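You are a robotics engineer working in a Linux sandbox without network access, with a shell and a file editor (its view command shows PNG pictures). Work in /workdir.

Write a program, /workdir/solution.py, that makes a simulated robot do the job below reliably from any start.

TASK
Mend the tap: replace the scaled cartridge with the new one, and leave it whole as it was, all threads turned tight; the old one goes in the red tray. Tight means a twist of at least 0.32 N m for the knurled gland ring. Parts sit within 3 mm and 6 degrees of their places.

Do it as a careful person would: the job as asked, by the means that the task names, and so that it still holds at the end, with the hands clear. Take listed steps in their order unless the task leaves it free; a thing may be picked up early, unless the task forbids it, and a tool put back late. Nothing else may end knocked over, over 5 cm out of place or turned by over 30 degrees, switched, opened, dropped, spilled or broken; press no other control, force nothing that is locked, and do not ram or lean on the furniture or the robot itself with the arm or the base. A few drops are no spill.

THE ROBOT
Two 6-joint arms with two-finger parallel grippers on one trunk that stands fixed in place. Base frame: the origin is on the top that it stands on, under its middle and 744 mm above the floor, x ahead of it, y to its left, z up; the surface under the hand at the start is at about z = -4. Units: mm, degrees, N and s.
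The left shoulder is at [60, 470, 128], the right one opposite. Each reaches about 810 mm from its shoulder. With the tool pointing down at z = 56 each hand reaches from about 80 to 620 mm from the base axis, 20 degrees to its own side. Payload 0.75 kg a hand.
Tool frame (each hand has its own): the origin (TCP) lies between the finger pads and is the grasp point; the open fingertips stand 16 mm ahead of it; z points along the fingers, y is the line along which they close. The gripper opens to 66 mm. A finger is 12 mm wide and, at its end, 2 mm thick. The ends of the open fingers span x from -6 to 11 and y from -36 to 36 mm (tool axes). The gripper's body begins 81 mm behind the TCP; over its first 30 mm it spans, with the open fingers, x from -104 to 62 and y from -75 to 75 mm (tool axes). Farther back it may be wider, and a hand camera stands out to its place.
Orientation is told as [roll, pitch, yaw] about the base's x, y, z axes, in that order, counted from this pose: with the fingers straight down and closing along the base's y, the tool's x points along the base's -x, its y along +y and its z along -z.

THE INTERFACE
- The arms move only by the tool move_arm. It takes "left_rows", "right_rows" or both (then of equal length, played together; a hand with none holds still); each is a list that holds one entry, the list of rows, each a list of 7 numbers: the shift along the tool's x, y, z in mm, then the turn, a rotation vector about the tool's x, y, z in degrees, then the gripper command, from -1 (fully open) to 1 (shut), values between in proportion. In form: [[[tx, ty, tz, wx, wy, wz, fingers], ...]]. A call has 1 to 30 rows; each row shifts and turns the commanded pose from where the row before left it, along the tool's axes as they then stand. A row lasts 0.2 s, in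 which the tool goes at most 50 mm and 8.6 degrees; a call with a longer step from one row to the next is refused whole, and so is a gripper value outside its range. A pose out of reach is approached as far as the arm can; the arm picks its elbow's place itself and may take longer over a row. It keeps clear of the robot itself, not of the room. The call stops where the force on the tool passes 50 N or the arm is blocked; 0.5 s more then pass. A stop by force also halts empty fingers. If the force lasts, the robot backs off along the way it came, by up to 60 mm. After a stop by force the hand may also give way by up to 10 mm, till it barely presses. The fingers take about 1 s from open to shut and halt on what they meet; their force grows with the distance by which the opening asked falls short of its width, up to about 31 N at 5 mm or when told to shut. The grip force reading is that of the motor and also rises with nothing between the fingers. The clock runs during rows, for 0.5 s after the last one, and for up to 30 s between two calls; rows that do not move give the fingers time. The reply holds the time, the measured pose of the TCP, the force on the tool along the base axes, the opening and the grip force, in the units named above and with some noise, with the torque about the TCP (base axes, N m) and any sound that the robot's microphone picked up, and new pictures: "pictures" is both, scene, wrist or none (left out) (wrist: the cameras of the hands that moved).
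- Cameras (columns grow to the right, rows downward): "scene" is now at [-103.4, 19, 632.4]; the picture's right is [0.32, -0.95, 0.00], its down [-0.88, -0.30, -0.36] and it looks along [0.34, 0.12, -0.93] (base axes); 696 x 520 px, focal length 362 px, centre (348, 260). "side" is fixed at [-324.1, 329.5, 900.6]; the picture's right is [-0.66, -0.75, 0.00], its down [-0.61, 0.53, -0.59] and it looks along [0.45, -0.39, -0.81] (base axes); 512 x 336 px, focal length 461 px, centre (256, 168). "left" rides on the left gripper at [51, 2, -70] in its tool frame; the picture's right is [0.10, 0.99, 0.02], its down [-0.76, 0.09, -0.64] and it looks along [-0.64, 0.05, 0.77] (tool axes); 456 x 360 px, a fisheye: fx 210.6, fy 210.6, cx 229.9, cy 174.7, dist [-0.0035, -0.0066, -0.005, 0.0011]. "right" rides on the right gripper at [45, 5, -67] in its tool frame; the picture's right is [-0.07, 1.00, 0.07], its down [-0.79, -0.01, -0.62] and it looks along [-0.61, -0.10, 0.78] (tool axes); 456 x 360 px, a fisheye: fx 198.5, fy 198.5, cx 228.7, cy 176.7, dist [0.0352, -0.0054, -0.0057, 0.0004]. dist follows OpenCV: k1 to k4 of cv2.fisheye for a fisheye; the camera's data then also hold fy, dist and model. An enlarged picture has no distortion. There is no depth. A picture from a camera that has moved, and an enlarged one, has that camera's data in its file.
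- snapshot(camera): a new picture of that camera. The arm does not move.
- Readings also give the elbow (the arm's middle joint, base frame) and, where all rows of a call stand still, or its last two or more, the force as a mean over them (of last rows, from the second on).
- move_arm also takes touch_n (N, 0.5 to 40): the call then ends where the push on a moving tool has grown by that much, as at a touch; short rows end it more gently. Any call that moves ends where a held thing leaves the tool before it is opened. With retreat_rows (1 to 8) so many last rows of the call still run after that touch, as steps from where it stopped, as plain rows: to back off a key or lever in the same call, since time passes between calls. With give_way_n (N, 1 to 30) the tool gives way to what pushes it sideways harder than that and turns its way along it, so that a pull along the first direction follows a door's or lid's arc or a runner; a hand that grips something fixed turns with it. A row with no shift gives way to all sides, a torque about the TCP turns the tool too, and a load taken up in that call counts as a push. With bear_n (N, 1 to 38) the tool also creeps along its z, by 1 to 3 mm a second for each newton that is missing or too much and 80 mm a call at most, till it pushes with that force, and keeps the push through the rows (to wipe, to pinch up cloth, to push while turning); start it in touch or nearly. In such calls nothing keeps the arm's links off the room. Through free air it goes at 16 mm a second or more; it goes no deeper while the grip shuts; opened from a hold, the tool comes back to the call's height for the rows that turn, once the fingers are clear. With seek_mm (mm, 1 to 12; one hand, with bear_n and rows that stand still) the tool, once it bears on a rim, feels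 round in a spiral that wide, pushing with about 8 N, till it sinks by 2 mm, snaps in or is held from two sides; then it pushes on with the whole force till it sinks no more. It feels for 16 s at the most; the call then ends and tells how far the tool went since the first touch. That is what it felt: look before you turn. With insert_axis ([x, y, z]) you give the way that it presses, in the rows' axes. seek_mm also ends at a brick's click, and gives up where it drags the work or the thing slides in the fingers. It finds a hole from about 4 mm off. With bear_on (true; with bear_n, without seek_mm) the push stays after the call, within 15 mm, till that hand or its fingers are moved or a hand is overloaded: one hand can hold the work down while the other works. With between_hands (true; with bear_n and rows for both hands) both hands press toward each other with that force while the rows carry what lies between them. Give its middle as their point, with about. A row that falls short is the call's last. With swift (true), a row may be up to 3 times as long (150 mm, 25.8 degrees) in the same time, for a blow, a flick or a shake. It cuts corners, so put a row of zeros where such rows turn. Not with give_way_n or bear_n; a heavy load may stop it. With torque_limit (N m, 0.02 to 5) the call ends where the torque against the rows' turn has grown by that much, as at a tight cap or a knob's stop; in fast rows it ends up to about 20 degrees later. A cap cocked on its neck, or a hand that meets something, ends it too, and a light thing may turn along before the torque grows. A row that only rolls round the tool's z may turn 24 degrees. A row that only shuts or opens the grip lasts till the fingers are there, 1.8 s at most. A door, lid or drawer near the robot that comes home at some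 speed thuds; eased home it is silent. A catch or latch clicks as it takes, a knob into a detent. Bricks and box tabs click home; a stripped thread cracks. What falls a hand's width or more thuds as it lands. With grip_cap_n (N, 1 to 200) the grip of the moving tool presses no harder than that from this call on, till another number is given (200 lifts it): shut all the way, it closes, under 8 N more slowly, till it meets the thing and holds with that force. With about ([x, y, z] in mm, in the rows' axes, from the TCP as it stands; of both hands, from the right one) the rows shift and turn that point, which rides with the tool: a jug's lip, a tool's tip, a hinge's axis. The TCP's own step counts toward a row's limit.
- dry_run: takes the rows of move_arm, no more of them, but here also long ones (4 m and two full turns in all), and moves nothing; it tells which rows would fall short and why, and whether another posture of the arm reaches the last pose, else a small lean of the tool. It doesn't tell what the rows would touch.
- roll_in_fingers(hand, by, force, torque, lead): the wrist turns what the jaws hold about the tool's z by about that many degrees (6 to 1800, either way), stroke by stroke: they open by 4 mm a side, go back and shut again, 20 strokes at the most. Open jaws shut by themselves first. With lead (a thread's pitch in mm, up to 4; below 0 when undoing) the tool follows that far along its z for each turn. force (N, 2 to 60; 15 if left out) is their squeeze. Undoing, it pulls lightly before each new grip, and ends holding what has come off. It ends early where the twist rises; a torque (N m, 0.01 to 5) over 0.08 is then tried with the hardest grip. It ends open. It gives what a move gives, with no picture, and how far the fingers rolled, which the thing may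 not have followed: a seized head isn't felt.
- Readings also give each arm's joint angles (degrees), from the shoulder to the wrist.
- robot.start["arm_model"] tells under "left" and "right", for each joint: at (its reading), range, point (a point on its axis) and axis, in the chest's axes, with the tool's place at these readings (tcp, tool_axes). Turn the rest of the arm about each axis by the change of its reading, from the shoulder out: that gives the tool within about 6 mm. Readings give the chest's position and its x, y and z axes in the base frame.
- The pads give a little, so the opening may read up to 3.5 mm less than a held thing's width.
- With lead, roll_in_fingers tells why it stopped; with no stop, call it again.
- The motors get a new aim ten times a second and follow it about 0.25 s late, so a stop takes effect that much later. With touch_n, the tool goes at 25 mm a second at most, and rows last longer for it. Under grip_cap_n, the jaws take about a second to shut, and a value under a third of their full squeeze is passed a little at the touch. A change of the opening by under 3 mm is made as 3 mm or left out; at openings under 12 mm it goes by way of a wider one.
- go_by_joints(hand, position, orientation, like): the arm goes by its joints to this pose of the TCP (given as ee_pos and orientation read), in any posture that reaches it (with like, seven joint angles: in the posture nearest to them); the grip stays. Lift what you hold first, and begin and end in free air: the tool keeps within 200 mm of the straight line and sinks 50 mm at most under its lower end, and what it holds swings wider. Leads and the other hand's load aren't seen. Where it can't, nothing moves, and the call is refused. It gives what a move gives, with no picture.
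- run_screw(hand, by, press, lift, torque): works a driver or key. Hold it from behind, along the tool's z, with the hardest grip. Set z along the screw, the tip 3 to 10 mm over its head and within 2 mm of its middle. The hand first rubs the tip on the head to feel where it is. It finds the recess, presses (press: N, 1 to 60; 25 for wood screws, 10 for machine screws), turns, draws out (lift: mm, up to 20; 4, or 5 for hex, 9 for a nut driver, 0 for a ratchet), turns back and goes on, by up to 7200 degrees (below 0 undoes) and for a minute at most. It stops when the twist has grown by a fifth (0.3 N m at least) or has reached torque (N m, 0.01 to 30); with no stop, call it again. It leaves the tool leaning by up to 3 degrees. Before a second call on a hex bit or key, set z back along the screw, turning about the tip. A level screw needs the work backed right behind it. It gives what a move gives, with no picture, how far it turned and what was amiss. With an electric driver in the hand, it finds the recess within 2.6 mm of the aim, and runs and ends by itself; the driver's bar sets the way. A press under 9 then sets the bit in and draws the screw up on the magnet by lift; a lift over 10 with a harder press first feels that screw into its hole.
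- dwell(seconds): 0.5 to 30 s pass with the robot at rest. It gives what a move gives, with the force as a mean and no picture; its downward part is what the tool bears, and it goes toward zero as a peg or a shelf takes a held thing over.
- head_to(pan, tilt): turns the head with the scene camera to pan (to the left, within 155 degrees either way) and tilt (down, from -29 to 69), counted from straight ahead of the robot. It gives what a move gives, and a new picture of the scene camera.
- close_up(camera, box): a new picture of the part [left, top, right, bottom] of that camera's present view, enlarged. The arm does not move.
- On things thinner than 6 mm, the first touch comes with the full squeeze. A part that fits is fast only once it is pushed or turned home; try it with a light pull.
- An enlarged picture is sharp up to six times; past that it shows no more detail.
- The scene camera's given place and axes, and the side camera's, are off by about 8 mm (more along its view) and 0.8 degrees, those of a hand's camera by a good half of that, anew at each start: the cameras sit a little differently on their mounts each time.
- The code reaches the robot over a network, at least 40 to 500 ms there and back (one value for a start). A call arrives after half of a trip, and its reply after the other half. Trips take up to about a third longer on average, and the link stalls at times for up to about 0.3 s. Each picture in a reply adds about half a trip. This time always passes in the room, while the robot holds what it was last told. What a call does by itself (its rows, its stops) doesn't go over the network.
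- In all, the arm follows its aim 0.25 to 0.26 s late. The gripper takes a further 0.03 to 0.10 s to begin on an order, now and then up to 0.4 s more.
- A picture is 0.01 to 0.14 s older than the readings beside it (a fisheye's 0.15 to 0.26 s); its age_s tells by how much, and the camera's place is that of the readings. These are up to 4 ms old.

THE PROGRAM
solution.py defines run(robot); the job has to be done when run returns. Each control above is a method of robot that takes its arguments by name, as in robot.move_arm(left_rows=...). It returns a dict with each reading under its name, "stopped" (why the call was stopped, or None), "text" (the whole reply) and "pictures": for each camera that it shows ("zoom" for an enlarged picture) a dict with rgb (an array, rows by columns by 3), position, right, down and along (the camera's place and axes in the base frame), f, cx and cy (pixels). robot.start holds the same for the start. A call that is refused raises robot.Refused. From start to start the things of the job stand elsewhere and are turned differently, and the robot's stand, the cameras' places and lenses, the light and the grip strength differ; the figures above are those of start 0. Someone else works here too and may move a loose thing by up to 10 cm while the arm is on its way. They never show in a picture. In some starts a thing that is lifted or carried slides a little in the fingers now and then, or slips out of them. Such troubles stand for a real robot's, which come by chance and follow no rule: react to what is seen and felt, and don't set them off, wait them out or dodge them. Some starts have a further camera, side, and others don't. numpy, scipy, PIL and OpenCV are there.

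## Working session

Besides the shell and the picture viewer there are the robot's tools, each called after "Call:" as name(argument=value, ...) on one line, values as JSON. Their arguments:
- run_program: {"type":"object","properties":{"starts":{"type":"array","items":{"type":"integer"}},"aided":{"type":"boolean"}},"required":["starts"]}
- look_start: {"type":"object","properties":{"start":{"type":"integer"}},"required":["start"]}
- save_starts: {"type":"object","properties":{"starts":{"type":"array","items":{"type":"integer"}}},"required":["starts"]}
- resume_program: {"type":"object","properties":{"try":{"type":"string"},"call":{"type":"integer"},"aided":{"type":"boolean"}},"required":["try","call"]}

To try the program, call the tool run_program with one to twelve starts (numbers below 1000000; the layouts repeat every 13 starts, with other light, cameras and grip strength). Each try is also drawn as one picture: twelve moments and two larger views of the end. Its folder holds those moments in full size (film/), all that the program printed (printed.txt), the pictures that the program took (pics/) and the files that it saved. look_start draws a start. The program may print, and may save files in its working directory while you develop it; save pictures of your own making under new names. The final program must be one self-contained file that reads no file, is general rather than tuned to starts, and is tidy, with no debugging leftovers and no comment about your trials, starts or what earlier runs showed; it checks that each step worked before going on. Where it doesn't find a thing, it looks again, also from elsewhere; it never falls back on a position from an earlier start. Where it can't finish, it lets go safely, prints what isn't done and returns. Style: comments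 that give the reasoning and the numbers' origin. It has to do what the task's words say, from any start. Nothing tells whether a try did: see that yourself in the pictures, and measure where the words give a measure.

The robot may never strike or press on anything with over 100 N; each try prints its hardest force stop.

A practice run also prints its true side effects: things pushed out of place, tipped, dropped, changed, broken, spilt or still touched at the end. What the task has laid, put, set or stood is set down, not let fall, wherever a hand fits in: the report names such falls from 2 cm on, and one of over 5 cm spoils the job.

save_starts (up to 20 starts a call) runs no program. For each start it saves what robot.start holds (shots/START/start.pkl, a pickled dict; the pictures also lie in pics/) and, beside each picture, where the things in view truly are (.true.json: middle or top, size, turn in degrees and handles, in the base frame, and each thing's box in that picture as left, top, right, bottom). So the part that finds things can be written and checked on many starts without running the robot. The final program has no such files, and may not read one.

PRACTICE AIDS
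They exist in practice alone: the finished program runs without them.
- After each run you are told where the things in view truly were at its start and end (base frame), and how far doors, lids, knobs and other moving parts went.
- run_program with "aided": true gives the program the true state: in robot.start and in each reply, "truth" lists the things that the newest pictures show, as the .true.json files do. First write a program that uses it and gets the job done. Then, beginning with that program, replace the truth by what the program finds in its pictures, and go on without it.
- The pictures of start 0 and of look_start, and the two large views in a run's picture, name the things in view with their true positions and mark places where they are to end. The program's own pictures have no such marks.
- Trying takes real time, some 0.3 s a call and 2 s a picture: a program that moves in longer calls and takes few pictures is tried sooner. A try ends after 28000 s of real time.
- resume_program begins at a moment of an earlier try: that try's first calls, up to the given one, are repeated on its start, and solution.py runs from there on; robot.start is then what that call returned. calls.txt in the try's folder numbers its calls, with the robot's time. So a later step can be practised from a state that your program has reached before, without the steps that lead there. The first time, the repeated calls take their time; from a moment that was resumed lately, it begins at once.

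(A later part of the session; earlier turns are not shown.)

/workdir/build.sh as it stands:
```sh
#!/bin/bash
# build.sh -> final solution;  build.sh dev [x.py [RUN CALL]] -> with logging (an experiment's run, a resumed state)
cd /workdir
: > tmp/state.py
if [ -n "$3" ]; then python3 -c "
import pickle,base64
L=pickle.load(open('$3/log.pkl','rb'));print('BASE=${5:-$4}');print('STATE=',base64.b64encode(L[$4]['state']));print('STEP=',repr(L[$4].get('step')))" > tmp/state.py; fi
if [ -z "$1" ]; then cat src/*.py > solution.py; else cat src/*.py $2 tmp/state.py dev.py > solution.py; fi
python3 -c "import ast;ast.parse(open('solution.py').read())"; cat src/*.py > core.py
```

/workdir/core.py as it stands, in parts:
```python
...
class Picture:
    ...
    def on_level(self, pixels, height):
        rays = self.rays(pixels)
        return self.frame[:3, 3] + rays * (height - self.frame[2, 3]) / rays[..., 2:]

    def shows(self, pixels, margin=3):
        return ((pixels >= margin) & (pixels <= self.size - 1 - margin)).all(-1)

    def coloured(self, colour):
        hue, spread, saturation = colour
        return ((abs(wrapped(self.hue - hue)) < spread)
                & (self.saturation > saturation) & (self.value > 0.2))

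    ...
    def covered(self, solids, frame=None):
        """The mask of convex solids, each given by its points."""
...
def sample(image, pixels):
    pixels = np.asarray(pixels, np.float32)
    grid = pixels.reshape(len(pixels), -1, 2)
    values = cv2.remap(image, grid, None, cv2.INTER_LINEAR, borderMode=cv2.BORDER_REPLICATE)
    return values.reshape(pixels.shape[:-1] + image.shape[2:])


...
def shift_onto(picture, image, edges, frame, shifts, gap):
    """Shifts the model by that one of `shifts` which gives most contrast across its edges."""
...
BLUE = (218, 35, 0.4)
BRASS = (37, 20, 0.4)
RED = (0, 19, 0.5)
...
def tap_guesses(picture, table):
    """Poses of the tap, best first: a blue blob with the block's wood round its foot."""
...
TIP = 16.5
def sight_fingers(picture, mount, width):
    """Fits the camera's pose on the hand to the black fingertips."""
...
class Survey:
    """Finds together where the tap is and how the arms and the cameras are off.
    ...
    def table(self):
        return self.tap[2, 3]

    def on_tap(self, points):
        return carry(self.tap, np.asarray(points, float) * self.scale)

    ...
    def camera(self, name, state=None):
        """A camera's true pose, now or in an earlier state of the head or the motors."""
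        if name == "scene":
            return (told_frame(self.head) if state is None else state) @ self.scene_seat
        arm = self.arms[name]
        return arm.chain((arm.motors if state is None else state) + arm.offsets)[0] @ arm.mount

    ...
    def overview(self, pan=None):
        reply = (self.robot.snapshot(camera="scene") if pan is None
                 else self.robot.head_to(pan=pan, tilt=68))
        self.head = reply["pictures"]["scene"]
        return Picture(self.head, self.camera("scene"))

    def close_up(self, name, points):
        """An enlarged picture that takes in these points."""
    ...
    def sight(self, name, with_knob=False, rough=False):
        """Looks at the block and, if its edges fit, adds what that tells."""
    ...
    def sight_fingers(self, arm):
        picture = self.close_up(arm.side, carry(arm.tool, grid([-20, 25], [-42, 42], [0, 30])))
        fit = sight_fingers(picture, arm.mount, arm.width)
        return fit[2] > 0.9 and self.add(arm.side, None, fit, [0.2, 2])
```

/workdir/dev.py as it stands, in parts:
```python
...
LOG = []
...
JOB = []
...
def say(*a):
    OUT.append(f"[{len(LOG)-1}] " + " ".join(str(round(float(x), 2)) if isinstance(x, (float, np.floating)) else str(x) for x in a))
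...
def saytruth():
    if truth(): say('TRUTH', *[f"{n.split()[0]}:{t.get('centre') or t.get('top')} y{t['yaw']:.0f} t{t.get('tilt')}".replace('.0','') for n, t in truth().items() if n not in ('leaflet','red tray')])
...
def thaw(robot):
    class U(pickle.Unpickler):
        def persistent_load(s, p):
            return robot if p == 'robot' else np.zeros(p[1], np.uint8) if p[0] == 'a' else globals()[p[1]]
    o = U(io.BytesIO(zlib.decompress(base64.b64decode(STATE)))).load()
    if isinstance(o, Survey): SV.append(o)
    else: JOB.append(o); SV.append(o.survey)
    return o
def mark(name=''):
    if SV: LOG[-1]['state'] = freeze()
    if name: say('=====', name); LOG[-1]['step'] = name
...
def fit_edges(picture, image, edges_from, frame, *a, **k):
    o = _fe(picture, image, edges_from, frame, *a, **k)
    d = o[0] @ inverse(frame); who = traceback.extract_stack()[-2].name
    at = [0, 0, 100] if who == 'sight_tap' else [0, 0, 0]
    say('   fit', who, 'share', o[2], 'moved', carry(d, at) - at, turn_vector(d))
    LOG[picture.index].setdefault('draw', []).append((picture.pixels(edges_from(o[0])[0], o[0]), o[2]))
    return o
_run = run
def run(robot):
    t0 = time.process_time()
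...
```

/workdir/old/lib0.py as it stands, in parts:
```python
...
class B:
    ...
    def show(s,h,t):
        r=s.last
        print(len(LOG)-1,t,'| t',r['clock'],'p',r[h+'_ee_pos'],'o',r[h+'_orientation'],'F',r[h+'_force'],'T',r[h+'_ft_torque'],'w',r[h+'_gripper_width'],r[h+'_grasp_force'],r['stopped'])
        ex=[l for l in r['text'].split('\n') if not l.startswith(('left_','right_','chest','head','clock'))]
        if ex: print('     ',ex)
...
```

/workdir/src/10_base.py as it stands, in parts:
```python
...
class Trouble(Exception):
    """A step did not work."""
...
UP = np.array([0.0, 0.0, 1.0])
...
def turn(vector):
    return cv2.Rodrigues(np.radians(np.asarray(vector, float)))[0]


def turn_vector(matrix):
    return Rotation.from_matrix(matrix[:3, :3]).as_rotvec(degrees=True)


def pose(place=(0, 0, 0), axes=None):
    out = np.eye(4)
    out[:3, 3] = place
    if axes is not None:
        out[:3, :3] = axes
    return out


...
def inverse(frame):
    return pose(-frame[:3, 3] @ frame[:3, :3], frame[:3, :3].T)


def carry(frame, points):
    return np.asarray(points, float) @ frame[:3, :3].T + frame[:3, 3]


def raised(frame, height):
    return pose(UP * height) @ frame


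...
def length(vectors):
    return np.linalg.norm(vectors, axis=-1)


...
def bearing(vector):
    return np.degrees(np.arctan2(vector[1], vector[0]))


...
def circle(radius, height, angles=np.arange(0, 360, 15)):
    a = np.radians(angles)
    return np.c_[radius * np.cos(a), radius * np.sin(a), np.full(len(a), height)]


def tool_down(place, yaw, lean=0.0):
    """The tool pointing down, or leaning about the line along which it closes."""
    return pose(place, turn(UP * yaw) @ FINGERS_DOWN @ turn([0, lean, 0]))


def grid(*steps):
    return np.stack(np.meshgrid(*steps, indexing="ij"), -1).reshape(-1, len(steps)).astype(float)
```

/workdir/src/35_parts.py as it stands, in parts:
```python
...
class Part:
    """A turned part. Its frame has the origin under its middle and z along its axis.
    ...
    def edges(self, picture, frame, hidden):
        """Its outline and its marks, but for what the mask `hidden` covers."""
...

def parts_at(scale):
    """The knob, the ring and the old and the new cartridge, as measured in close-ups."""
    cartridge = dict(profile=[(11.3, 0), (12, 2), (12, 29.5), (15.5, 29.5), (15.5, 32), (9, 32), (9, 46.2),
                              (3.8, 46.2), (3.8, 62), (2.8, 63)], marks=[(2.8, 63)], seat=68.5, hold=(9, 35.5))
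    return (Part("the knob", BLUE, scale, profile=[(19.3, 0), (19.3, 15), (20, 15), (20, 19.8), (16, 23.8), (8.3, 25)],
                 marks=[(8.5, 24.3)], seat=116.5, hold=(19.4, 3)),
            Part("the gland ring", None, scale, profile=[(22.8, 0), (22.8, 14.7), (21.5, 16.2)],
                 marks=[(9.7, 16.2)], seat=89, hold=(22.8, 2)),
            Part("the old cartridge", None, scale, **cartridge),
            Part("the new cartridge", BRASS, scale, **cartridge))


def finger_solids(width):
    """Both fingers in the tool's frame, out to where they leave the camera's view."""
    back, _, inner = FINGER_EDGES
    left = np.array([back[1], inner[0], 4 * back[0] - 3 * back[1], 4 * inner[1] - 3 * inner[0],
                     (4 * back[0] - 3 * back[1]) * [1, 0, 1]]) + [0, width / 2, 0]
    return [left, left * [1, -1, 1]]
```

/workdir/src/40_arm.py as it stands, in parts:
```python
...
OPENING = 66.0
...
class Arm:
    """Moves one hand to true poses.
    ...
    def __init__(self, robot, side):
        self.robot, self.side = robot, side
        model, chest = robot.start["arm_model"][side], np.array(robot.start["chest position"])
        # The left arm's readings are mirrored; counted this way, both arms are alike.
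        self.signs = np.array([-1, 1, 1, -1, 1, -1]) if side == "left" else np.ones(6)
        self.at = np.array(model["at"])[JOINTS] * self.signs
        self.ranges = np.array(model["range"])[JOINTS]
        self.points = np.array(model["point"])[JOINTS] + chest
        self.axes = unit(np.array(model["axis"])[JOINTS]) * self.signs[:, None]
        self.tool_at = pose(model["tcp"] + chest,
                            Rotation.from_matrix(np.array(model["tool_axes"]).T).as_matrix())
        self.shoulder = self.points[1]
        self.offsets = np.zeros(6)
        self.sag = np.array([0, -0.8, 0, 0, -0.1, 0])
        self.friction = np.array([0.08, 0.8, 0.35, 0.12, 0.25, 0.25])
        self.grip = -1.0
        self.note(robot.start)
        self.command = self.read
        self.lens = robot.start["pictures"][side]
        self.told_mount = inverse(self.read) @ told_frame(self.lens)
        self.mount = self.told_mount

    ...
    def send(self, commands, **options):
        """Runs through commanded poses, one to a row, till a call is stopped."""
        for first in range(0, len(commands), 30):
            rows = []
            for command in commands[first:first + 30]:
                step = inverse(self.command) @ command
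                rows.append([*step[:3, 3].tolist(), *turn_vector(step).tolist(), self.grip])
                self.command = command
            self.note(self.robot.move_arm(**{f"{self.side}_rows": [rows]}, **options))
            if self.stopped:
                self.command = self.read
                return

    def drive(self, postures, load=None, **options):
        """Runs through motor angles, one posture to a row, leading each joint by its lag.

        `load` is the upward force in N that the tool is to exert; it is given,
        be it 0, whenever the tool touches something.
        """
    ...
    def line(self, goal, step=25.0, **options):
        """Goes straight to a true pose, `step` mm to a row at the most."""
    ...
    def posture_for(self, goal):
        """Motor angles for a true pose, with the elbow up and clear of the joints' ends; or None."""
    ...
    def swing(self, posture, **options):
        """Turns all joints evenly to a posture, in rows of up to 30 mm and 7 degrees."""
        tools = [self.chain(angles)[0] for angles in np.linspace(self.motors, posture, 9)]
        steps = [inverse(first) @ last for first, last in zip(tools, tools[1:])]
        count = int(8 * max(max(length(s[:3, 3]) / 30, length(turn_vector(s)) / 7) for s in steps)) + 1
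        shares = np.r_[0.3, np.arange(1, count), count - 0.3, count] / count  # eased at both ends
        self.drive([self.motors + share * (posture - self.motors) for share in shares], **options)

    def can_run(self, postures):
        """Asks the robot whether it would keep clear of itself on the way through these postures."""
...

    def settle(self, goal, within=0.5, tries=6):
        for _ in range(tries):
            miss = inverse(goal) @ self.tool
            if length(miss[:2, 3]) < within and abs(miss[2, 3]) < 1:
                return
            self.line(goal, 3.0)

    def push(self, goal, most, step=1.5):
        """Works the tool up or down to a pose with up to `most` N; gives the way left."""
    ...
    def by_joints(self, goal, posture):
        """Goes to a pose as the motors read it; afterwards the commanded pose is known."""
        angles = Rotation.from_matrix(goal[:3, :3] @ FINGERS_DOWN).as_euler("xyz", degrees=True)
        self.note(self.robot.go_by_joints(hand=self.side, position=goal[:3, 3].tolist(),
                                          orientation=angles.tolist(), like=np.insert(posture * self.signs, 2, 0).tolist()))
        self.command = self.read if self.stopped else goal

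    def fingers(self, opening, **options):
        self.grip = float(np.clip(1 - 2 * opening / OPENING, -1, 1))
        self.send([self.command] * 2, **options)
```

View /workdir/tmp/a.png

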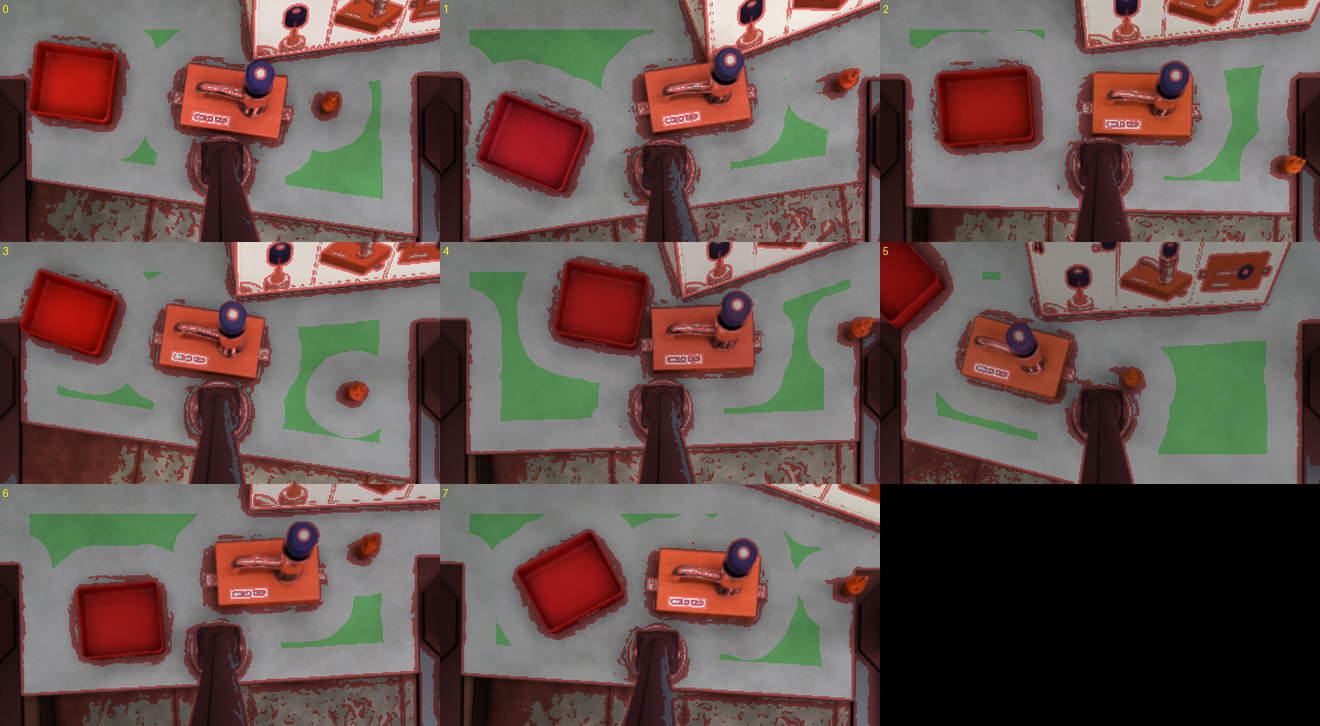

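```bash
cd /workdir && python3 - <<'E'
s=open('src/35_parts.py').read()
a=s.index("def parts_at");b=s.index("def finger_solids")
s=s[:a]+'''def parts_at(scale):
    """The knob, the ring and the old and the new cartridge, as measured in close-ups."""
    cartridge = dict(profile=[(11.5, 0), (12, 2), (12, 28.5), (14.8, 28.5), (14.8, 31.7), (9.3, 31.7), (9.3, 46),
                              (3.65, 46), (3.65, 61.3), (2.9, 62.5)],
                     marks=[(2.9, 62.5), (9.3, 46)], seat=68.5, hold=(9.3, 35))
    return (Part("the knob", BLUE, scale,
                 profile=[(19.7, 0), (19.7, 15), (20, 15), (20, 19.7), (16.1, 23.8), (8.4, 24.3)],
                 marks=[(8.5, 23.8)], seat=116.5, hold=(19.5, 3)),
            Part("the gland ring", None, scale, profile=[(22.8, 0), (22.8, 14.2), (21.3, 16)],
                 marks=[(10.2, 16), (22.8, 14.2)], seat=89, hold=(23, 2.5)),
            Part("the old cartridge", None, scale, **cartridge),
            Part("the new cartridge", BRASS, scale, **cartridge))


'''+s[b:]
open('src/35_parts.py','w').write(s)
s=open('src/40_arm.py').read()
s=s.replace("np.array([0, -0.8, 0, 0, -0.1, 0])","np.array([0, -0.9, 0, 0, -0.2, 0])").replace("[0.08, 0.8, 0.35, 0.12, 0.25, 0.25]","[0.1, 0.85, 0.4, 0.14, 0.25, 0.25]")
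s=s.replace('''            if self.stopped:
                self.command = self.read
                return
''','''            if self.stopped:
                self.command = self.read
                if "torque_limit" in options and "torque" in self.stopped:
                    return
                raise Trouble(self.stopped)
            if "out of reach" in self.text:
                self.by_joints(self.read, self.motors)
                raise Trouble(f"the {self.side} arm fell short")
''')
open('src/40_arm.py','w').write(s)
E
cat > src/60_job.py <<'E'
# ---------------------------------------------------------------- the job

TRAVEL = 185.0  # the TCP's height over the table at which whatever it holds clears the tap
ROLLS = (0, 35, -35, 70, -70, 105, -105, 140, -140)  # of the wrist, in order of preference
STROKE = 150.0  # the wrist rolls from this angle to its negative; its ends are at 180
# The undersides of the gripper's body and of its camera.
HAND = np.vstack([grid(np.linspace(-104, 62, 12), np.linspace(-75, 75, 11), [-81]),
                  grid([35, 57, 80], [-25, 0, 25], [-55])])
STANDING = [3, 3, 0.5, 0.2, 0.2, 0.01]  # how far a fit may shift and turn a part that stands
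LOOSE = [4, 1, 4, 1.5, 6, 0.01]  # and one between the fingers, which hold it along y alone


def grip_on(part, lean):
    """The part's pose in the tool's frame when it is taken as planned.

    The pads bear some 5 mm behind the tips, and their middle lies 2.5 mm off
    the wrist's axis. The ring has to be on that axis to be turned.
    """
    aside = 0 if "ring" in part.name else 2.5
    return pose([aside, 0, TIP - 5]) @ inverse(tool_down(UP * (part.hold + 5), 0, lean))


class Job:
    def __init__(self, robot):
        self.robot = robot
        self.arms = {side: Arm(robot, side) for side in ("left", "right")}
        self.survey = Survey(robot, self.arms)
        self.arm = self.arms["right"]
        self.held = self.grip = None

    # Seeing

    def fit(self, part, frame, shifts, spreads, camera=None):
        """Looks at a part that should be at `frame`; gives its true pose and how well it fits."""
        reach = part.radius + abs(shifts).max() + 4
        picture = self.survey.close_up(camera or self.arm.side,
                                       carry(frame, np.vstack([circle(reach, -4), circle(reach, part.height + 4)])))
        hidden = self.fingers_in(picture) * (camera is None)
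        seen = inverse(frame) @ picture.frame
        seen = shift_onto(picture, picture.rgb, part.edges(picture, seen, hidden), seen, shifts, 4)
        seen, _, share = fit_edges(picture, picture.rgb, lambda eye: part.edges(picture, eye, hidden),
                                   seen, spreads, (10, 7, 5))
        return picture.frame @ inverse(seen), share

    def fingers_in(self, picture):
        solids = [carry(self.arm.tool, solid) for solid in finger_solids(self.arm.width)]
        return cv2.dilate(picture.covered(solids), np.ones((13, 13), np.uint8))

    def see_standing(self, part, slack, camera=None):
        steps = np.linspace(-slack, slack, 31)
        frame, share = self.fit(part, part.frame, grid(steps, steps, [0]), STANDING, camera)
        if share < 0.45:
            raise Trouble(f"{part.name} is not where it was")
        part.frame = pose([*frame[:2, 3], part.frame[2, 3]], part.frame[:3, :3])

    def see_held(self):
        steps = np.arange(-6, 6.1, 0.5)
        frame, share = self.fit(self.held, self.arm.tool @ self.grip, grid(steps, [0], steps), LOOSE)
        if share > 0.55:
            self.grip = inverse(self.arm.tool) @ frame

    def table_view(self):
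        """A close-up of the table between the arms, with both of them out of the way."""
        self.rest(self.arm)
        return self.survey.close_up("scene", grid([-120, 340], [-430, 430], [self.survey.table]))

    def find(self, part):
        """Finds a part that stands on the table."""
        picture = self.table_view()
        mask = picture.coloured(part.colour) if part.colour else picture.value < 0.5
        _, _, stats, middles = cv2.connectedComponentsWithStats(mask.astype(np.uint8))
        for middle, area in zip(middles[1:], stats[1:, cv2.CC_STAT_AREA]):
            place = picture.on_level(middle, self.survey.table + min(part.height, 30) - 3)
            area = area * (carry(inverse(picture.frame), place)[2] / picture.f) ** 2
            if 0.4 < area / (np.pi * (part.radius if part.colour else part.marks[0, 0]) ** 2) < 2.5:
                part.frame = pose([*place[:2], self.survey.table])
                try:
                    return self.see_standing(part, 12, "scene")
                except Trouble:
                    pass
        raise Trouble(f"{part.name} is nowhere to be seen")

    def free_spots(self):
        """Places on the bare table for a part to wait, best first."""
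        picture = self.table_view()
        xs, ys = np.arange(-120, 320, 2), np.arange(-400, 400, 2)
        cells = grid(xs, ys, [self.survey.table])
        pixels = picture.pixels(cells).reshape(len(xs), len(ys), 2)
        steepness = ndimage.gaussian_gradient_magnitude(np.log(sample(picture.rgb, pixels).mean(2) + 0.05), 1)
        bare = ((steepness < 0.035) & (sample(picture.saturation, pixels) < 0.2)
                & (sample(picture.value, pixels) > 0.5) & picture.shows(pixels))
        room = 2 * ndimage.distance_transform_edt(np.pad(bare, 1))[1:-1, 1:-1].ravel()
        from_tap = length(cells - self.survey.tap[:3, 3])
        from_shoulder = length((cells - self.arm.shoulder)[:, :2])
        scores = np.minimum(room, 65) - 0.03 * from_tap
        scores[(room < 42) | (from_tap < 125) | (from_shoulder < 190) | (from_shoulder > 400)] = 0
        spots = []
        while scores.max() > 0 and len(spots) < 6:
            spots.append(cells[scores.argmax()])
            scores[length(cells - spots[-1]) < 30] = 0
        return spots

    def tray_spot(self):
        self.rest(self.arm)
        picture = self.survey.overview()
        count, labels, stats, _ = cv2.connectedComponentsWithStats(picture.coloured(RED).astype(np.uint8))
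        if count < 2:
            raise Trouble("the red tray is nowhere to be seen")
        pixels = np.argwhere(labels == 1 + stats[1:, cv2.CC_STAT_AREA].argmax())[:, ::-1]
        middle = picture.on_level(pixels, self.survey.table + 18).mean(0)
        return np.array([*middle[:2], self.survey.table + 4])

    # Moving

    def nearest_arm(self, place):
        return min(self.arms.values(), key=lambda arm: length(place - arm.shoulder))

    def use(self, arm):
        if arm is not self.arm:
            self.rest(self.arm)
        self.arm = arm

    def rise(self):
        way = self.survey.table + TRAVEL - self.arm.tool[2, 3]
        if way > 5:
            self.arm.line(raised(self.arm.tool, way), 12)

    def rest(self, arm):
        """Parks an arm high and ahead of its shoulder, where it hides nothing."""
        side = np.sign(arm.shoulder[1])
        goal = tool_down([276, side * 391, 330], -side * 20)
        if length(goal[:3, 3] - arm.tool[:3, 3]) > 20:
            self.rise()
            arm.swing(arm.posture_for(goal))

    def clears_tap(self, tool):
        x, y, z = carry(inverse(self.survey.tap) @ tool, HAND).T / self.survey.scale
        return not (((np.hypot(x, y) < 38) & (z < 142)) | ((abs(x - 50) < 60) & (abs(y) < 22) & (z < 96))).any()

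    def go_over(self, places, grips, rolls=ROLLS):
        """Swings over the first place at which the hand can have a part upright; gives its frame and grip."""
        arm = self.arm
        self.rise()
        for place, grip, roll in itertools.product(places, grips, rolls):
            frame = pose(place, turn(UP * (bearing(place - arm.shoulder) - roll)))
            tool = frame @ inverse(grip)
            way = self.survey.table + TRAVEL - tool[2, 3]
            postures = [arm.posture_for(raised(tool, way * share)) for share in (1, 0.5, -0.05)]
            if all(p is not None for p in postures) and self.clears_tap(tool) and arm.can_run(postures):
                arm.swing(postures[0])
                return frame, grip
        raise Trouble(f"the {arm.side} hand cannot get to {np.round(places[:1])}")

    def seat(self, part):
        return self.survey.tap[:3, 3] + UP * part.seat

    def close_on(self, part, grip):
        self.arm.fingers(0)
        if abs(self.arm.width - part.width + 1) > 3:
            raise Trouble(f"the fingers missed {part.name}")
        self.held = part
        off = carry(inverse(self.arm.tool @ grip), part.frame[:3, 3])
        self.grip = grip @ pose(off * [1, 0, 1])

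    def open(self, gap=14):
        part, self.held = self.held, None
        self.arm.fingers(part.width + gap)

    def grasp_in_tap(self, part, leans=(0, -10, -20, -30), rolls=ROLLS):
        self.arm.fingers(OPENING)
        part.frame, grip = self.go_over([self.seat(part)], [grip_on(part, lean) for lean in leans], rolls)
        self.survey.sight(self.arm.side)
        part.frame[:3, 3] = self.seat(part)
        goal = part.frame @ inverse(grip)
        self.arm.line(goal, 8)
        self.arm.settle(goal, 0.8)
        self.close_on(part, grip)
        return goal

    def pull(self, goal, way):
        if self.arm.push(raised(goal, way), 25, 2.5) > 3:
            raise Trouble(f"{self.held.name} does not come off")
        self.rise()
        self.see_held()

    def pick_up(self, part, leans=(0, 10, -10, 20, -20, 30)):
        self.find(part)
        self.arm.fingers(OPENING)
        part.frame, grip = self.go_over([part.frame[:3, 3]], [grip_on(part, lean) for lean in leans])
        self.arm.line(raised(part.frame @ inverse(grip), 72 - part.hold), 20)
        self.see_standing(part, 12)
        self.arm.line(raised(part.frame @ inverse(grip), part.height + 6 - part.hold), 10)
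        self.see_standing(part, 5)
        self.arm.line(part.frame @ inverse(grip), 6)
        self.arm.settle(part.frame @ inverse(grip), 0.8)
        self.see_standing(part, 4)
        self.close_on(part, grip)
        self.arm.line(raised(self.arm.tool, 12), 4)
        self.see_held()

    def set_down(self, places):
        frame, _ = self.go_over(places, [self.grip])
        self.arm.line(raised(frame @ inverse(self.grip), 18), 15)
        self.see_held()
        goal = frame @ inverse(self.grip)
        self.arm.line(raised(goal, 4), 5)
        if self.arm.push(raised(goal, -6), 4) < 0.5:
            raise Trouble(f"there is nothing under {self.held.name}")
        self.held.frame = frame
        self.open()
        self.rise()

    def offer(self, height, rolls=ROLLS):
        """Brings the held part onto the tap's axis, `height` over its seat; gives the tool's pose at the seat."""
        frame, _ = self.go_over([self.seat(self.held)], [self.grip], rolls)
        self.survey.sight(self.arm.side)
        self.see_held()
        frame[:3, 3] = self.seat(self.held)
        goal = frame @ inverse(self.grip)
        self.arm.line(raised(goal, height * self.survey.scale), 6)
        self.arm.settle(raised(goal, height * self.survey.scale), 0.6)
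        self.see_held()
        return goal

    def roll_to(self, angle, pace, **options):
        """Turns the wrist alone, `pace` degrees to a row."""
        motors = self.arm.motors
        angles = np.linspace(motors[5], angle, int(abs(angle - motors[5]) / pace) + 2)[1:]
        self.arm.drive([np.r_[motors[:5], a] for a in angles], **options)

    def regrip_ring(self, roll, height):
        self.open()
        self.roll_to(roll, 22, load=0)
        self.ring.frame[:3, 3] = self.seat(self.ring) + UP * height
        grip = grip_on(self.ring, 0)
        self.arm.settle(self.ring.frame @ inverse(grip), 0.8)
        self.close_on(self.ring, grip)

    # The steps

    def look_round(self):
        survey = self.survey
        for arm in self.arms.values():
            self.rest(arm)
            arm.by_joints(arm.command, arm.motors)
        for survey.first_guess in tap_guesses(survey.overview(0), survey.table):
            survey.tap = survey.first_guess
            if survey.sight("scene", with_knob=True, rough=True):
                break
        else:
            raise Trouble("the tap is nowhere to be seen")
        self.near = self.nearest_arm(survey.tap[:3, 3])
        far, = (arm for arm in self.arms.values() if arm is not self.near)
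        # Views as distance short of the tap, height, roll and lean.
        for arm, views in ((far, [(60, 220, 0, -20), (0, 175, 0, -20)]),
                           (self.near, [(0, 230, 60, 0), (0, 185, -70, 0), (0, 180, 60, 0)])):
            self.use(arm)
            heading = bearing(survey.tap[:3, 3] - arm.shoulder)
            tap_seen, fingers_seen = 0, False
            for back, height, roll, lean in views:
                place = survey.on_tap(UP * height) - circle(back, 0, [heading])[0]
                posture = arm.posture_for(tool_down(place, heading - roll, lean))
                if posture is not None and arm.can_run([posture]):
                    arm.swing(posture)
                    fingers_seen = fingers_seen or survey.sight_fingers(arm)
                    tap_seen += survey.sight(arm.side, with_knob=True, rough=True)
            if not (tap_seen and fingers_seen):
                raise Trouble(f"the {arm.side} hand's camera does not make out the tap and the fingers")
        self.knob, self.ring, self.old, self.new = parts_at(survey.scale)

    def pull_knob(self):
        spots = self.free_spots()
        self.pull(self.grasp_in_tap(self.knob), 18)
        self.set_down(spots)

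    def undo_ring(self):
        spots = self.free_spots()
        self.grasp_in_tap(self.ring, [0], [STROKE])
        for stroke in range(1, 11):
            self.roll_to(STROKE - 20, 5, load=0)
            self.roll_to(-STROKE, 20, load=0)
            if stroke >= 4 and self.arm.push(raised(self.arm.tool, 6), 7, 2) < 2:
                break
            self.regrip_ring(STROKE, min(7, 1.5 * stroke * STROKE / 180))
        else:
            raise Trouble("the gland ring does not come free")
        self.pull(pose([*self.seat(self.ring)[:2], self.arm.tool[2, 3]], self.arm.tool[:3, :3]), 15)
        self.set_down(spots)

    def bin_old(self):
        spot = self.tray_spot()
        self.use(self.nearest_arm(spot))
        self.pull(self.grasp_in_tap(self.old), 34)
        self.set_down([spot])

    def insert_new(self):
        self.use(self.near)
        self.pick_up(self.new)
        goal = self.offer(34)
        say('left', self.arm.push(raised(goal, 20), 6))
        self.see_held()
        say('left', self.arm.push(raised(goal, -5), 22))
        self.open()
        self.rise()

    def screw_ring(self):
        self.pick_up(self.ring, [0])
        goal = self.offer(30, [-STROKE])
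        self.ring.frame = goal @ self.grip
        say('left', self.arm.push(raised(goal, 3), 6))
        for stroke in range(1, 10):
            self.roll_to(STROKE, 10, load=-4 * (stroke < 3), torque_limit=0.2)
            if self.arm.stopped:
                break
            self.regrip_ring(-STROKE, max(0, 7 - 1.5 * stroke * STROKE / 180))
        self.regrip_ring(-STROKE, 0)
        for _ in range(20):
            self.arm.send([self.arm.command @ pose(axes=turn([0, 0, 3]))])
            if abs(self.arm.torque[2]) > 0.58:
                break
        self.open()
        self.rise()

    def push_knob(self):
        self.pick_up(self.knob)
        goal = self.offer(19)
        say('left', self.arm.push(raised(goal, 9), 6))
        self.see_held()
        say('left', self.arm.push(raised(goal, -2), 12))
        self.open()
        self.rise()
        self.table_view()


STEPS = ["look_round", "pull_knob", "undo_ring", "bin_old", "insert_new", "screw_ring", "push_knob"]


def run(robot):
    job = thaw(robot) if 'STATE' in globals() else Job(robot)
    JOB.append(job)
    for step in STEPS[STEPS.index(globals().get('STEP') or STEPS[0]):]:
        mark(step)
        getattr(job, step)()
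        saytruth()
E
sed -i '1i import itertools\n' src/10_base.py
python3 - <<'E'
s=open('/workdir/dev.py').read()
s=s.replace("_run = run\n","""_jf = Job.fit
def jfit(s, part, frame, shifts, spreads, camera=None):
    o = _jf(s, part, frame, shifts, spreads, camera)
    d = inverse(frame) @ o[0]; key = {'the old cartridge': 'scaled', 'the new cartridge': 'new'}.get(part.name, part.name.split()[-1])
    t = [t for t in LOG[-1]['r'].get('truth') or [] if key in t['name']]
    say('   SEE', part.name, 'share', o[1], 'moved', d[:3, 3], turn_vector(d)[:2], 'centre', carry(o[0], UP * part.height / 2).round(1), 'tilt %.1f' % np.degrees(np.arccos(o[0][2, 2])), *[(t['centre'], t['tilt']) for t in t])
    LOG[-1]['see'] = (part.name, frame, o[0], o[1], list(spreads), s.arm.side)
    return o
Job.fit = jfit
_run = run
""").replace("    say('   fit', who,","    if who.startswith('sight'): say('   fit', who,")
open('/workdir/dev.py','w').write(s)
E
./build.sh dev
```

```text
(no output)
```

Call:
run_program(starts=[7], aided=true)

```text
start 7: the program ran to its end; ended at 186 s after 106 calls; force stops 0; side effects: the hand isn't clear of cw cartridge old; cw gland was turned back after it was tightened; picture: runs/017_start7/film.png
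truly, at the start (base frame, mm): new cartridge middle [145.0, -345.0, 28.0], turned -105.0 degrees; knurled gland ring middle [130.0, -104.0, 96.0], turned -88.0 degrees; blue tap knob middle [130.0, -104.0, 129.0], turned -88.0 degrees; red tray top [188.0, 110.0, -1.0], turned -100.0 degrees; leaflet middle [363.0, -194.0, 123.0], turned -70.0 degrees
truly, at the end (base frame, mm): new cartridge middle [145.0, -345.0, 28.0], turned -105.0 degrees; knurled gland ring middle [130.0, -104.0, 101.0], turned 31.0 degrees; blue tap knob middle [190.0, -230.0, 9.0], turned -138.0 degrees; scaled cartridge middle [130.0, -104.0, 99.0], turned -88.0 degrees; red tray top [188.0, 110.0, -1.0], turned -100.0 degrees; leaflet middle [363.0, -194.0, 123.0], turned -70.0 degrees; red tray middle [188.0, 110.0, 10.0], turned -100.0 degrees
^^^^^^^^^^^^^^^^^^^^^^^^^^^^^^^^^^^^^^^
  File "solution.py", line 1137, in f
    try: r = getattr(s._r, n)(**k)
             ~~~~~~~~~~~~~~~~^^^^^
           ~~~~~~~~~~~~^^
Refused: row 1 steps farther than a row can; nothing moved
```

```bash
cd /workdir && sed -n '/===== pull_knob/,$p' runs/017_start7/out.txt | cut -c1-170 | tr -s ' ' | head -90
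```

```text
[25] ===== pull_knob
[26] r t 47.4 [ 275.8 -391.2 328.8] [-0.1 0.1 20. ] F [ 0.2 1.6 -9.6] Tz -0.03 w 66.0 0.0
[28] r t 49.0 [ 275.8 -391.2 328.8] [-0.1 0.1 20. ] F [ 0.9 2.3 -9.3] Tz -0.05 w 66.0 0.0
[30] r t 53.6 [ 135.8 -106.5 181.2] [-0.1 0.6 78.3] F [-0.3 -4.1 2.5] Tz -0.03 w 66.0 0.0
[31] fit sight_tap share 1.0 moved [0.09 0.2 0.2 ] [-0.06 0.18 -0.01]
[32] r t 56.4 [ 136. -104.4 138.3] [-0.1 -0. 78.4] F [0. 2.6 7.5] Tz -0.01 w 66.0 0.0
[33] r t 57.6 [ 135.2 -105.6 136. ] [ 0. 0.2 78.4] F [ 1.4 13.4 4.1] Tz 0.01 w 66.0 0.0
[34] r t 58.7 [ 135.4 -105.6 136. ] [ 0. 0.2 78.4] F [ 0.2 2.3 -5.2] Tz 0.0 w 66.0 0.1
[35] r t 59.9 [ 135.3 -106. 136.4] [ 0. 0.3 78.4] F [-0.9 -3.2 -8.5] Tz -0.01 w 66.0 0.1
[36] r t 61.1 [ 135.5 -105.7 136.6] [ 0. 0.3 78.4] F [-0.2 1.5 -4. ] Tz 0.01 w 66.0 0.2
[37] r t 62.2 [ 135.5 -105.7 136.6] [ 0. 0.3 78.4] F [ 1.4 5.1 -2.2] Tz -0.01 w 66.0 0.0
[38] r t 63.4 [ 135.5 -105.7 136.6] [ 0. 0.3 78.4] F [ 0.4 2.4 -4.5] Tz -0.04 w 66.0 0.1
[39] r t 65.5 [ 135.3 -105.7 136.6] [ 0.1 0.3 78.1] F [-0.4 2.7 -0.6] Tz -0.02 w 38.9 32.9
[40] r t 66.9 [ 135.2 -105.7 136.6] [ 0.1 0.3 78.3] F [-0.3 2. -2.8] Tz -0.09 w 38.9 32.9
[41] r t 68.3 [ 135.2 -105.8 136.7] [ 0.1 0.3 78.2] F [ -3.7 -13.7 -18. ] Tz 0.03 w 38.9 32.7
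[42] r t 69.7 [ 135.4 -105.3 140.3] [ 0. 0.2 78.1] F [ -1.6 -6.4 -11.4] Tz -0.05 w 38.6 31.9 heard: pop
[43] r t 71.0 [ 135.3 -105.5 140.7] [ 0. 0.3 78.5] F [ -0.4 -1.8 -10.2] Tz -0.07 w 38.6 32.4
[44] r t 72.4 [ 135.3 -105.2 142.3] [ 0. 0.2 78.4] F [ -1.1 -1.2 -10.2] Tz 0.09 w 38.6 31.7
[45] r t 73.8 [ 135.6 -105. 143.7] [ 0. 0.3 78.3] F [ -0.3 -1.8 -11.5] Tz 0.06 w 38.6 32.0
[46] r t 75.2 [ 135.4 -105.2 148.2] [ 0.1 -0.3 78.2] F [ 0.5 5.6 -5.3] Tz -0.01 w 38.6 31.8
[47] r t 76.6 [ 135.8 -105.4 148.8] [ 0. -0.2 78.3] F [-1. -8.8 -8. ] Tz -0.04 w 38.6 31.9
[48] r t 78.0 [ 135.9 -105. 151.1] [-0.1 -0.3 78.3] F [-0.6 -5.8 -8.7] Tz -0.02 w 38.6 31.8
[49] r t 79.4 [ 135.3 -104.8 153.5] [ 0.1 -0. 78.2] F [-1.9 -8.5 -7.2] Tz 0.0 w 38.6 31.6
[50] r t 80.8 [ 135.4 -105.1 154.2] [ 0.1 -0. 78.2] F [ 0.3 -1.3 -9. ] Tz -0.03 w 38.6 31.5
[51] r t 81.9 [ 135.5 -104.1 156.1] [ 0.1 -0.1 78.2] F [-0.1 -2. -9. ] Tz 0.02 w 38.6 31.6
[52] r t 83.5 [ 135.6 -103.9 181.2] [ 0.1 0.2 78.2] F [ 0.4 -1. -9.5] Tz 0.03 w 38.6 32.1
[53] SEE the knob share 0.85 moved [-0.24 -0.2 0.31] [-0.48 -0.34] centre [ 135.2 -106.2 175.7] tilt 0.4 ([131.0, -103.0, 174.0], 0)
[55] r t 87.2 [ 193. -231.8 184.4] [ 1. -0.2 25.5] F [ 5.6 13.1 5.1] Tz 0.0 w 38.6 31.5
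[56] r t 90.2 [ 196.1 -232.2 36.4] [ 0.8 -0.2 25.7] F [0.1 2.6 7.3] Tz -0.05 w 38.6 31.9
[57] SEE the knob share 0.78 moved [-0.01 -0.05 -0.16] [-0.1 0.34] centre [ 194.1 -233.2 30.7] tilt 0.3 ([192.0, -230.0, 30.0], 1)
[58] r t 92.4 [ 195. -233.4 22.2] [ 0.8 -0.2 25.8] F [2.1 1.7 8.4] Tz 0.05 w 38.6 31.6
[59] r t 93.6 [ 193.8 -233.7 20.2] [ 0.5 0.1 25.7] F [-3.2 -9.1 0.9] Tz -0.01 w 38.6 31.6
[60] r t 94.8 [ 194.6 -231.7 19.3] [ 0.7 -0.3 25.7] F [ 0.8 -0.1 5.8] Tz -0.08 w 38.6 32.0
[61] r t 96.3 [ 194.3 -232.2 18.9] [ 0.7 -0.3 25.7] F [1.4 2.8 7.4] Tz -0.04 w 38.6 31.5
[62] r t 97.4 [ 194.3 -232.5 18.2] [ 0.7 -0.3 25.7] F [0.6 1.4 6.8] Tz 0.02 w 38.6 32.1
[63] r t 98.6 [ 194.7 -231.8 17.1] [ 0.7 -0.3 25.7] F [1.4 2.3 6.8] Tz 0.02 w 38.6 31.4
[64] r t 100.0 [ 194.1 -232.4 15.6] [ 0.7 -0.1 26.1] F [-2.8 -2.8 7.8] Tz 0.0 w 38.6 31.4
[65] r t 101.2 [ 194.1 -232.3 15.6] [ 0.7 -0.2 25.9] F [-2.8 -4.6 13.2] Tz 0.05 w 38.6 31.3
[66] r t 103.4 [ 193.9 -232.3 15.5] [ 0.5 -0.3 25.7] F [-0.1 -3. 1. ] Tz -0.01 w 54.5 0.1
[67] r t 107.2 [ 193.4 -233.3 183.7] [ 0.6 -0.6 25.4] F [ 2.5 0. -9.7] Tz 0.01 w 54.5 0.1
[67] TRUTH blue:[190, -230, 9] y-138 t0 knurled:[130, -104, 96] y-88 t0 new:[145, -345, 28] y-105 t0
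[67] ===== undo_ring
[68] r t 110.4 [ 275.5 -392.5 331.2] [ 0. -0.3 20.2] F [-1. 1. -9.6] Tz 0.02 w 54.5 0.1
[70] r t 113.2 [ 275.2 -392. 331.8] [ 0. -0.4 20.3] F [-0.5 1. 0.3] Tz -0.05 w 66.0 0.0
[72] r t 117.8 [ 136.4 -107.4 184.3] [ -0.1 -0.2 -71.7] F [1.2 3.2 7.6] Tz 0.02 w 66.0 0.2
[73] fit sight_tap share 0.99 moved [ 0.33 -2.22 0.42] [ 1.43 -0.13 -0.1 ]
[74] r t 121.4 [ 134.9 -106.2 108.9] [ -0.1 -0. -71.8] F [1.6 2. 6.7] Tz 0.03 w 66.0 0.0
[75] r t 122.5 [ 135. -107.5 107.3] [ 0. -0.2 -71.8] F [ 3.4 14.1 2.9] Tz 0.01 w 66.0 0.0
[76] r t 123.7 [ 133.8 -107.6 107.2] [ -0.3 -0.1 -71.8] F [-0.5 2. -5.5] Tz -0.03 w 66.0 0.0
[77] r t 124.9 [ 133.8 -108. 107.2] [ -0.3 -0.2 -71.8] F [ 0.6 -0.2 -7.4] Tz -0.06 w 66.0 0.0
[78] r t 126.1 [ 133.8 -108. 107.2] [ -0.3 -0.2 -71.8] F [-0.7 3.4 -6.9] Tz -0.06 w 66.0 0.0
[79] r t 127.2 [ 133.8 -108. 107.2] [ -0.3 -0.2 -71.8] F [-1.3 0.8 -8.6] Tz -0.06 w 66.0 0.1
[80] r t 128.4 [ 135.2 -108.1 110.3] [ 0.2 -0.1 -71.6] F [ 0. 7.3 -4.2] Tz 0.02 w 66.0 0.0
[81] r t 130.0 [ 134.7 -108.1 110.3] [ 0.1 -0. -71.6] F [ 0. 5.1 -0.7] Tz 0.01 w 46.5 33.1
[82] r t 132.1 [ 134.8 -108. 110.4] [ 0.2 -0. -51.7] F [1.3 7.5 3.2] Tz -0.1 w 46.5 32.8
[83] r t 136.0 [ 134.5 -107.8 111.2] [ -0. 0.2 -131.8] F [ 0.1 -0.1 1.9] Tz -0.1 w 46.5 33.0
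[84] r t 137.6 [ 134.9 -107.9 111.2] [ 0.1 0.3 -131.5] F [ 1.2 -0.2 -1.2] Tz -0.06 w 61.4 0.0
[85] r t 141.3 [ 135.4 -107.7 111.4] [ 0.5 0.1 -71.5] F [2. 6.1 0.1] Tz 0.02 w 61.4 0.0
[86] r t 143.0 [ 134.5 -107.4 111.3] [ 0.3 0.3 -71.6] F [ 1.4 5.7 -0.1] Tz -0.07 w 45.9 32.8
[87] r t 144.9 [ 134.4 -107.4 111.3] [ 0.3 0.2 -51.6] F [0.1 5.8 2.8] Tz -0.02 w 45.9 32.8
[88] r t 148.9 [ 135. -107.6 112.2] [ -0.2 0.4 -131.6] F [2.2 3. 1.5] Tz -0.1 w 45.9 32.9
[89] r t 150.3 [ 135.5 -107.7 112.2] [ -0. 0.5 -131.5] F [2. 6.8 1.3] Tz -0.09 w 61.1 0.1
[90] r t 154.1 [ 135.8 -107.2 112.1] [ 0.7 0.3 -71.5] F [ 1.8 3.7 -1.6] Tz -0.05 w 61.1 0.0
[91] r t 155.2 [ 134.5 -106.6 114. ] [ 0.2 0.3 -71.4] F [ -4.4 -14.7 -4.3] Tz -0.01 w 61.1 0.1
[92] r t 156.4 [ 133.9 -108.7 112.1] [ 0. 0.1 -71.7] F [0.7 4.5 6.4] Tz 0.02 w 61.1 0.1
[93] r t 157.6 [ 135.1 -107.7 112.2] [ 0.2 -0.1 -71.6] F [ -2.4 -13.6 -2.6] Tz 0.01 w 61.1 0.1
[94] r t 159.5 [ 134.6 -107.4 112.4] [ 0. 0. -71.6] F [ -2.6 -10. -0.2] Tz -0.03 w 46.5 33.4
[95] r t 161.6 [ 134.2 -107.5 112.6] [ 0. -0. -52.1] F [1.6 0.7 3.9] Tz -0.14 w 46.5 33.1
[96] r t 165.6 [ 134.8 -107.6 113.7] [ -0. 0.1 -131.4] F [0.8 7.1 3.2] Tz -0.06 w 46.5 32.7
[97] r t 167.4 [ 134.6 -107.5 113.7] [ -0.1 0.1 -131.4] F [-1.4 0. -1.4] Tz -0.04 w 61.7 0.0
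[98] r t 171.2 [ 134.5 -107.4 113.7] [ 0. 0.1 -71. ] F [ 0.5 -1.7 -2.3] Tz 0.07 w 61.7 0.0
[99] r t 173.1 [ 134.4 -107.4 113.7] [ 0.1 0. -71.5] F [ 0.2 -0.4 0. ] Tz 0.03 w 46.5 33.1
[100] r t 175.1 [ 134.3 -107.4 113.7] [ 0.2 0.1 -51.8] F [1.5 5.5 5.5] Tz -0.12 w 46.5 33.0
[101] r t 179.0 [ 135. -107.4 114.8] [ -0.1 0.2 -131.9] F [2.1 8.7 5.2] Tz -0.12 w 46.5 32.6
[102] r t 180.4 [ 134.7 -107.6 115.3] [ -0.1 0.1 -131.9] F [ -1.3 -12.3 -20.6] Tz 0.0 w 46.5 32.5
[103] r t 181.8 [ 134.7 -107.7 115.8] [ -0. 0.1 -131.9] F [ -4.1 -10.7 -21.9] Tz -0.01 w 46.5 32.9
[104] r t 183.1 [ 134.3 -107.5 116.3] [ -0. 0. -131.9] F [ -3.8 -11.6 -21.7] Tz -0.03 w 46.5 32.7
[105] r t 185.3 [ 134.2 -107.5 116.3] [ -0.1 0. -131.9] F [ 0.3 -0.7 -0.3] Tz 0.01 w 61.4 0.0
[105] REFUSED move_arm row 1 steps farther than a row can; nothing moved
[105] Traceback (most recent call last):
 File "solution.py", line 1187, in run
 try: _run(Spy(robot))
 ~~~~^^^^^^^^^^^^
 File "solution.py", line 1091, in run
 getattr(job, step)()
 ~~~~~~~~~~~~~~~~~~^^
 File "solution.py", line 1032, in undo_ring
 self.regrip_ring(STROKE, min(7, 1.5 * stroke * STROKE / 180))
 ~~~~~~~~~~~~~~~~^^^^^^^^^^^^^^^^^^^^^^^^^^^^^^^^^^^^^^^^^^^^^
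 File "solution.py", line 981, in regrip_ring
```

```bash
cd /workdir && python3 - <<'E'
s=open('src/40_arm.py').read()
a=s.index("    def settle");b=s.index("    def push")
s=s[:a]+'''    def settle(self, goal, within):
        """Corrects the tool's place till it is `within` so many mm along its axes.

        Each move scatters by about 0.8 mm, so the bounds widen from try to try.
        """
        for ease in np.linspace(1, 2.5, 12):
            if length(carry(inverse(goal), self.tool[:3, 3]) / within) < ease:
                return
            self.line(goal, 3.0)

    def roll_to(self, angle, pace, **options):
        """Turns the wrist alone, `pace` degrees to a row at the most."""
        way = angle - self.motors[5]
        rolls = np.linspace(0, way, int(abs(way) / pace) + 2)[1:]
        self.send([self.command @ pose(axes=turn(UP * roll)) for roll in rolls], **options)

'''+s[b:]
open('src/40_arm.py','w').write(s)
s=open('src/60_job.py').read()
a=s.index("    def roll_to");b=s.index("    def regrip_ring")
s=s[:a]+s[b:]
s=s.replace("self.roll_to(roll, 22, load=0)","self.arm.roll_to(roll, 22)").replace("self.roll_to(STROKE - 20, 5, load=0)","self.arm.roll_to(STROKE - 20, 5)").replace("self.roll_to(-STROKE, 20, load=0)","self.arm.roll_to(-STROKE, 20)")
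s=s.replace("            self.roll_to(STROKE, 10, load=-4 * (stroke < 3), torque_limit=0.2)","            self.arm.roll_to(STROKE, 10, torque_limit=0.2)")
s=s.replace("inverse(grip), 0.8)","inverse(grip), GRASP)").replace("settle(goal, 0.8)","settle(goal, GRASP)").replace("scale), 0.6)","scale), [0.6, 0.6, 2])")
s=s.replace("STANDING =","GRASP = [0.9, 1.8, 1.3]  # how far the tool may be off as the fingers shut; they centre it along y\nSTANDING =")
open('src/60_job.py','w').write(s)
E
./build.sh dev "" runs/017_start7 67; sed -n 66,70p runs/017_start7/calls.txt | cut -c1-120
cat > show.sh <<'E'
#!/bin/bash
# show.sh RUN FROM TO : compact log lines between two call numbers
awk -F'[][]' -v a=$2 -v b=$3 '$2>=a && $2<=b' runs/$1*/out.txt | tr -s ' ' | sed 's/\[ /[/g; s/ t [0-9.]* / /' | cut -c1-${4:-170}
E
chmod +x show.sh
```

```text
66 103.4 s move_arm
67 107.2 s move_arm
68 110.4 s move_arm
69 110.8 s close_up
70 113.2 s move_arm
```

Call:
resume_program(try="017_start7", call=67, aided=true)

```text
start 7: the program ran to its end; ended at 296 s after 107 calls; force stops 0; side effects: the hand isn't clear of cw cartridge old; picture: runs/018_start7/film.png
truly, at the start (base frame, mm): new cartridge middle [145.0, -345.0, 28.0], turned -105.0 degrees; knurled gland ring middle [130.0, -104.0, 96.0], turned -88.0 degrees; blue tap knob middle [130.0, -104.0, 129.0], turned -88.0 degrees; red tray top [188.0, 110.0, -1.0], turned -100.0 degrees; leaflet middle [363.0, -194.0, 123.0], turned -70.0 degrees
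truly, at the end (base frame, mm): new cartridge middle [145.0, -345.0, 28.0], turned -105.0 degrees; knurled gland ring middle [74.0, -233.0, 4.0], turned -137.0 degrees; blue tap knob middle [190.0, -230.0, 9.0], turned -138.0 degrees; scaled cartridge middle [131.0, -104.0, 107.0], turned -92.0 degrees; red tray top [188.0, 110.0, -1.0], turned -100.0 degrees; leaflet middle [363.0, -194.0, 123.0], turned -70.0 degrees; red tray middle [188.0, 110.0, 10.0], turned -100.0 degrees
e "solution.py", line 542, in drive
    self.send(commands + commands[-1:], **options)
    ~~~~~~~~~^^^^^^^^^^^^^^^^^^^^^^^^^^^^^^^^^^^^^
  File "solution.py", line 1159, in send
    o = _send(s, *a, **k)
  File "solution.py", line 526, in send
    raise Trouble(self.stopped)
<run_path>.Trouble: stopped in row 3 (left hand): the held thing left the tool; the commanded pose is now the measured one
```

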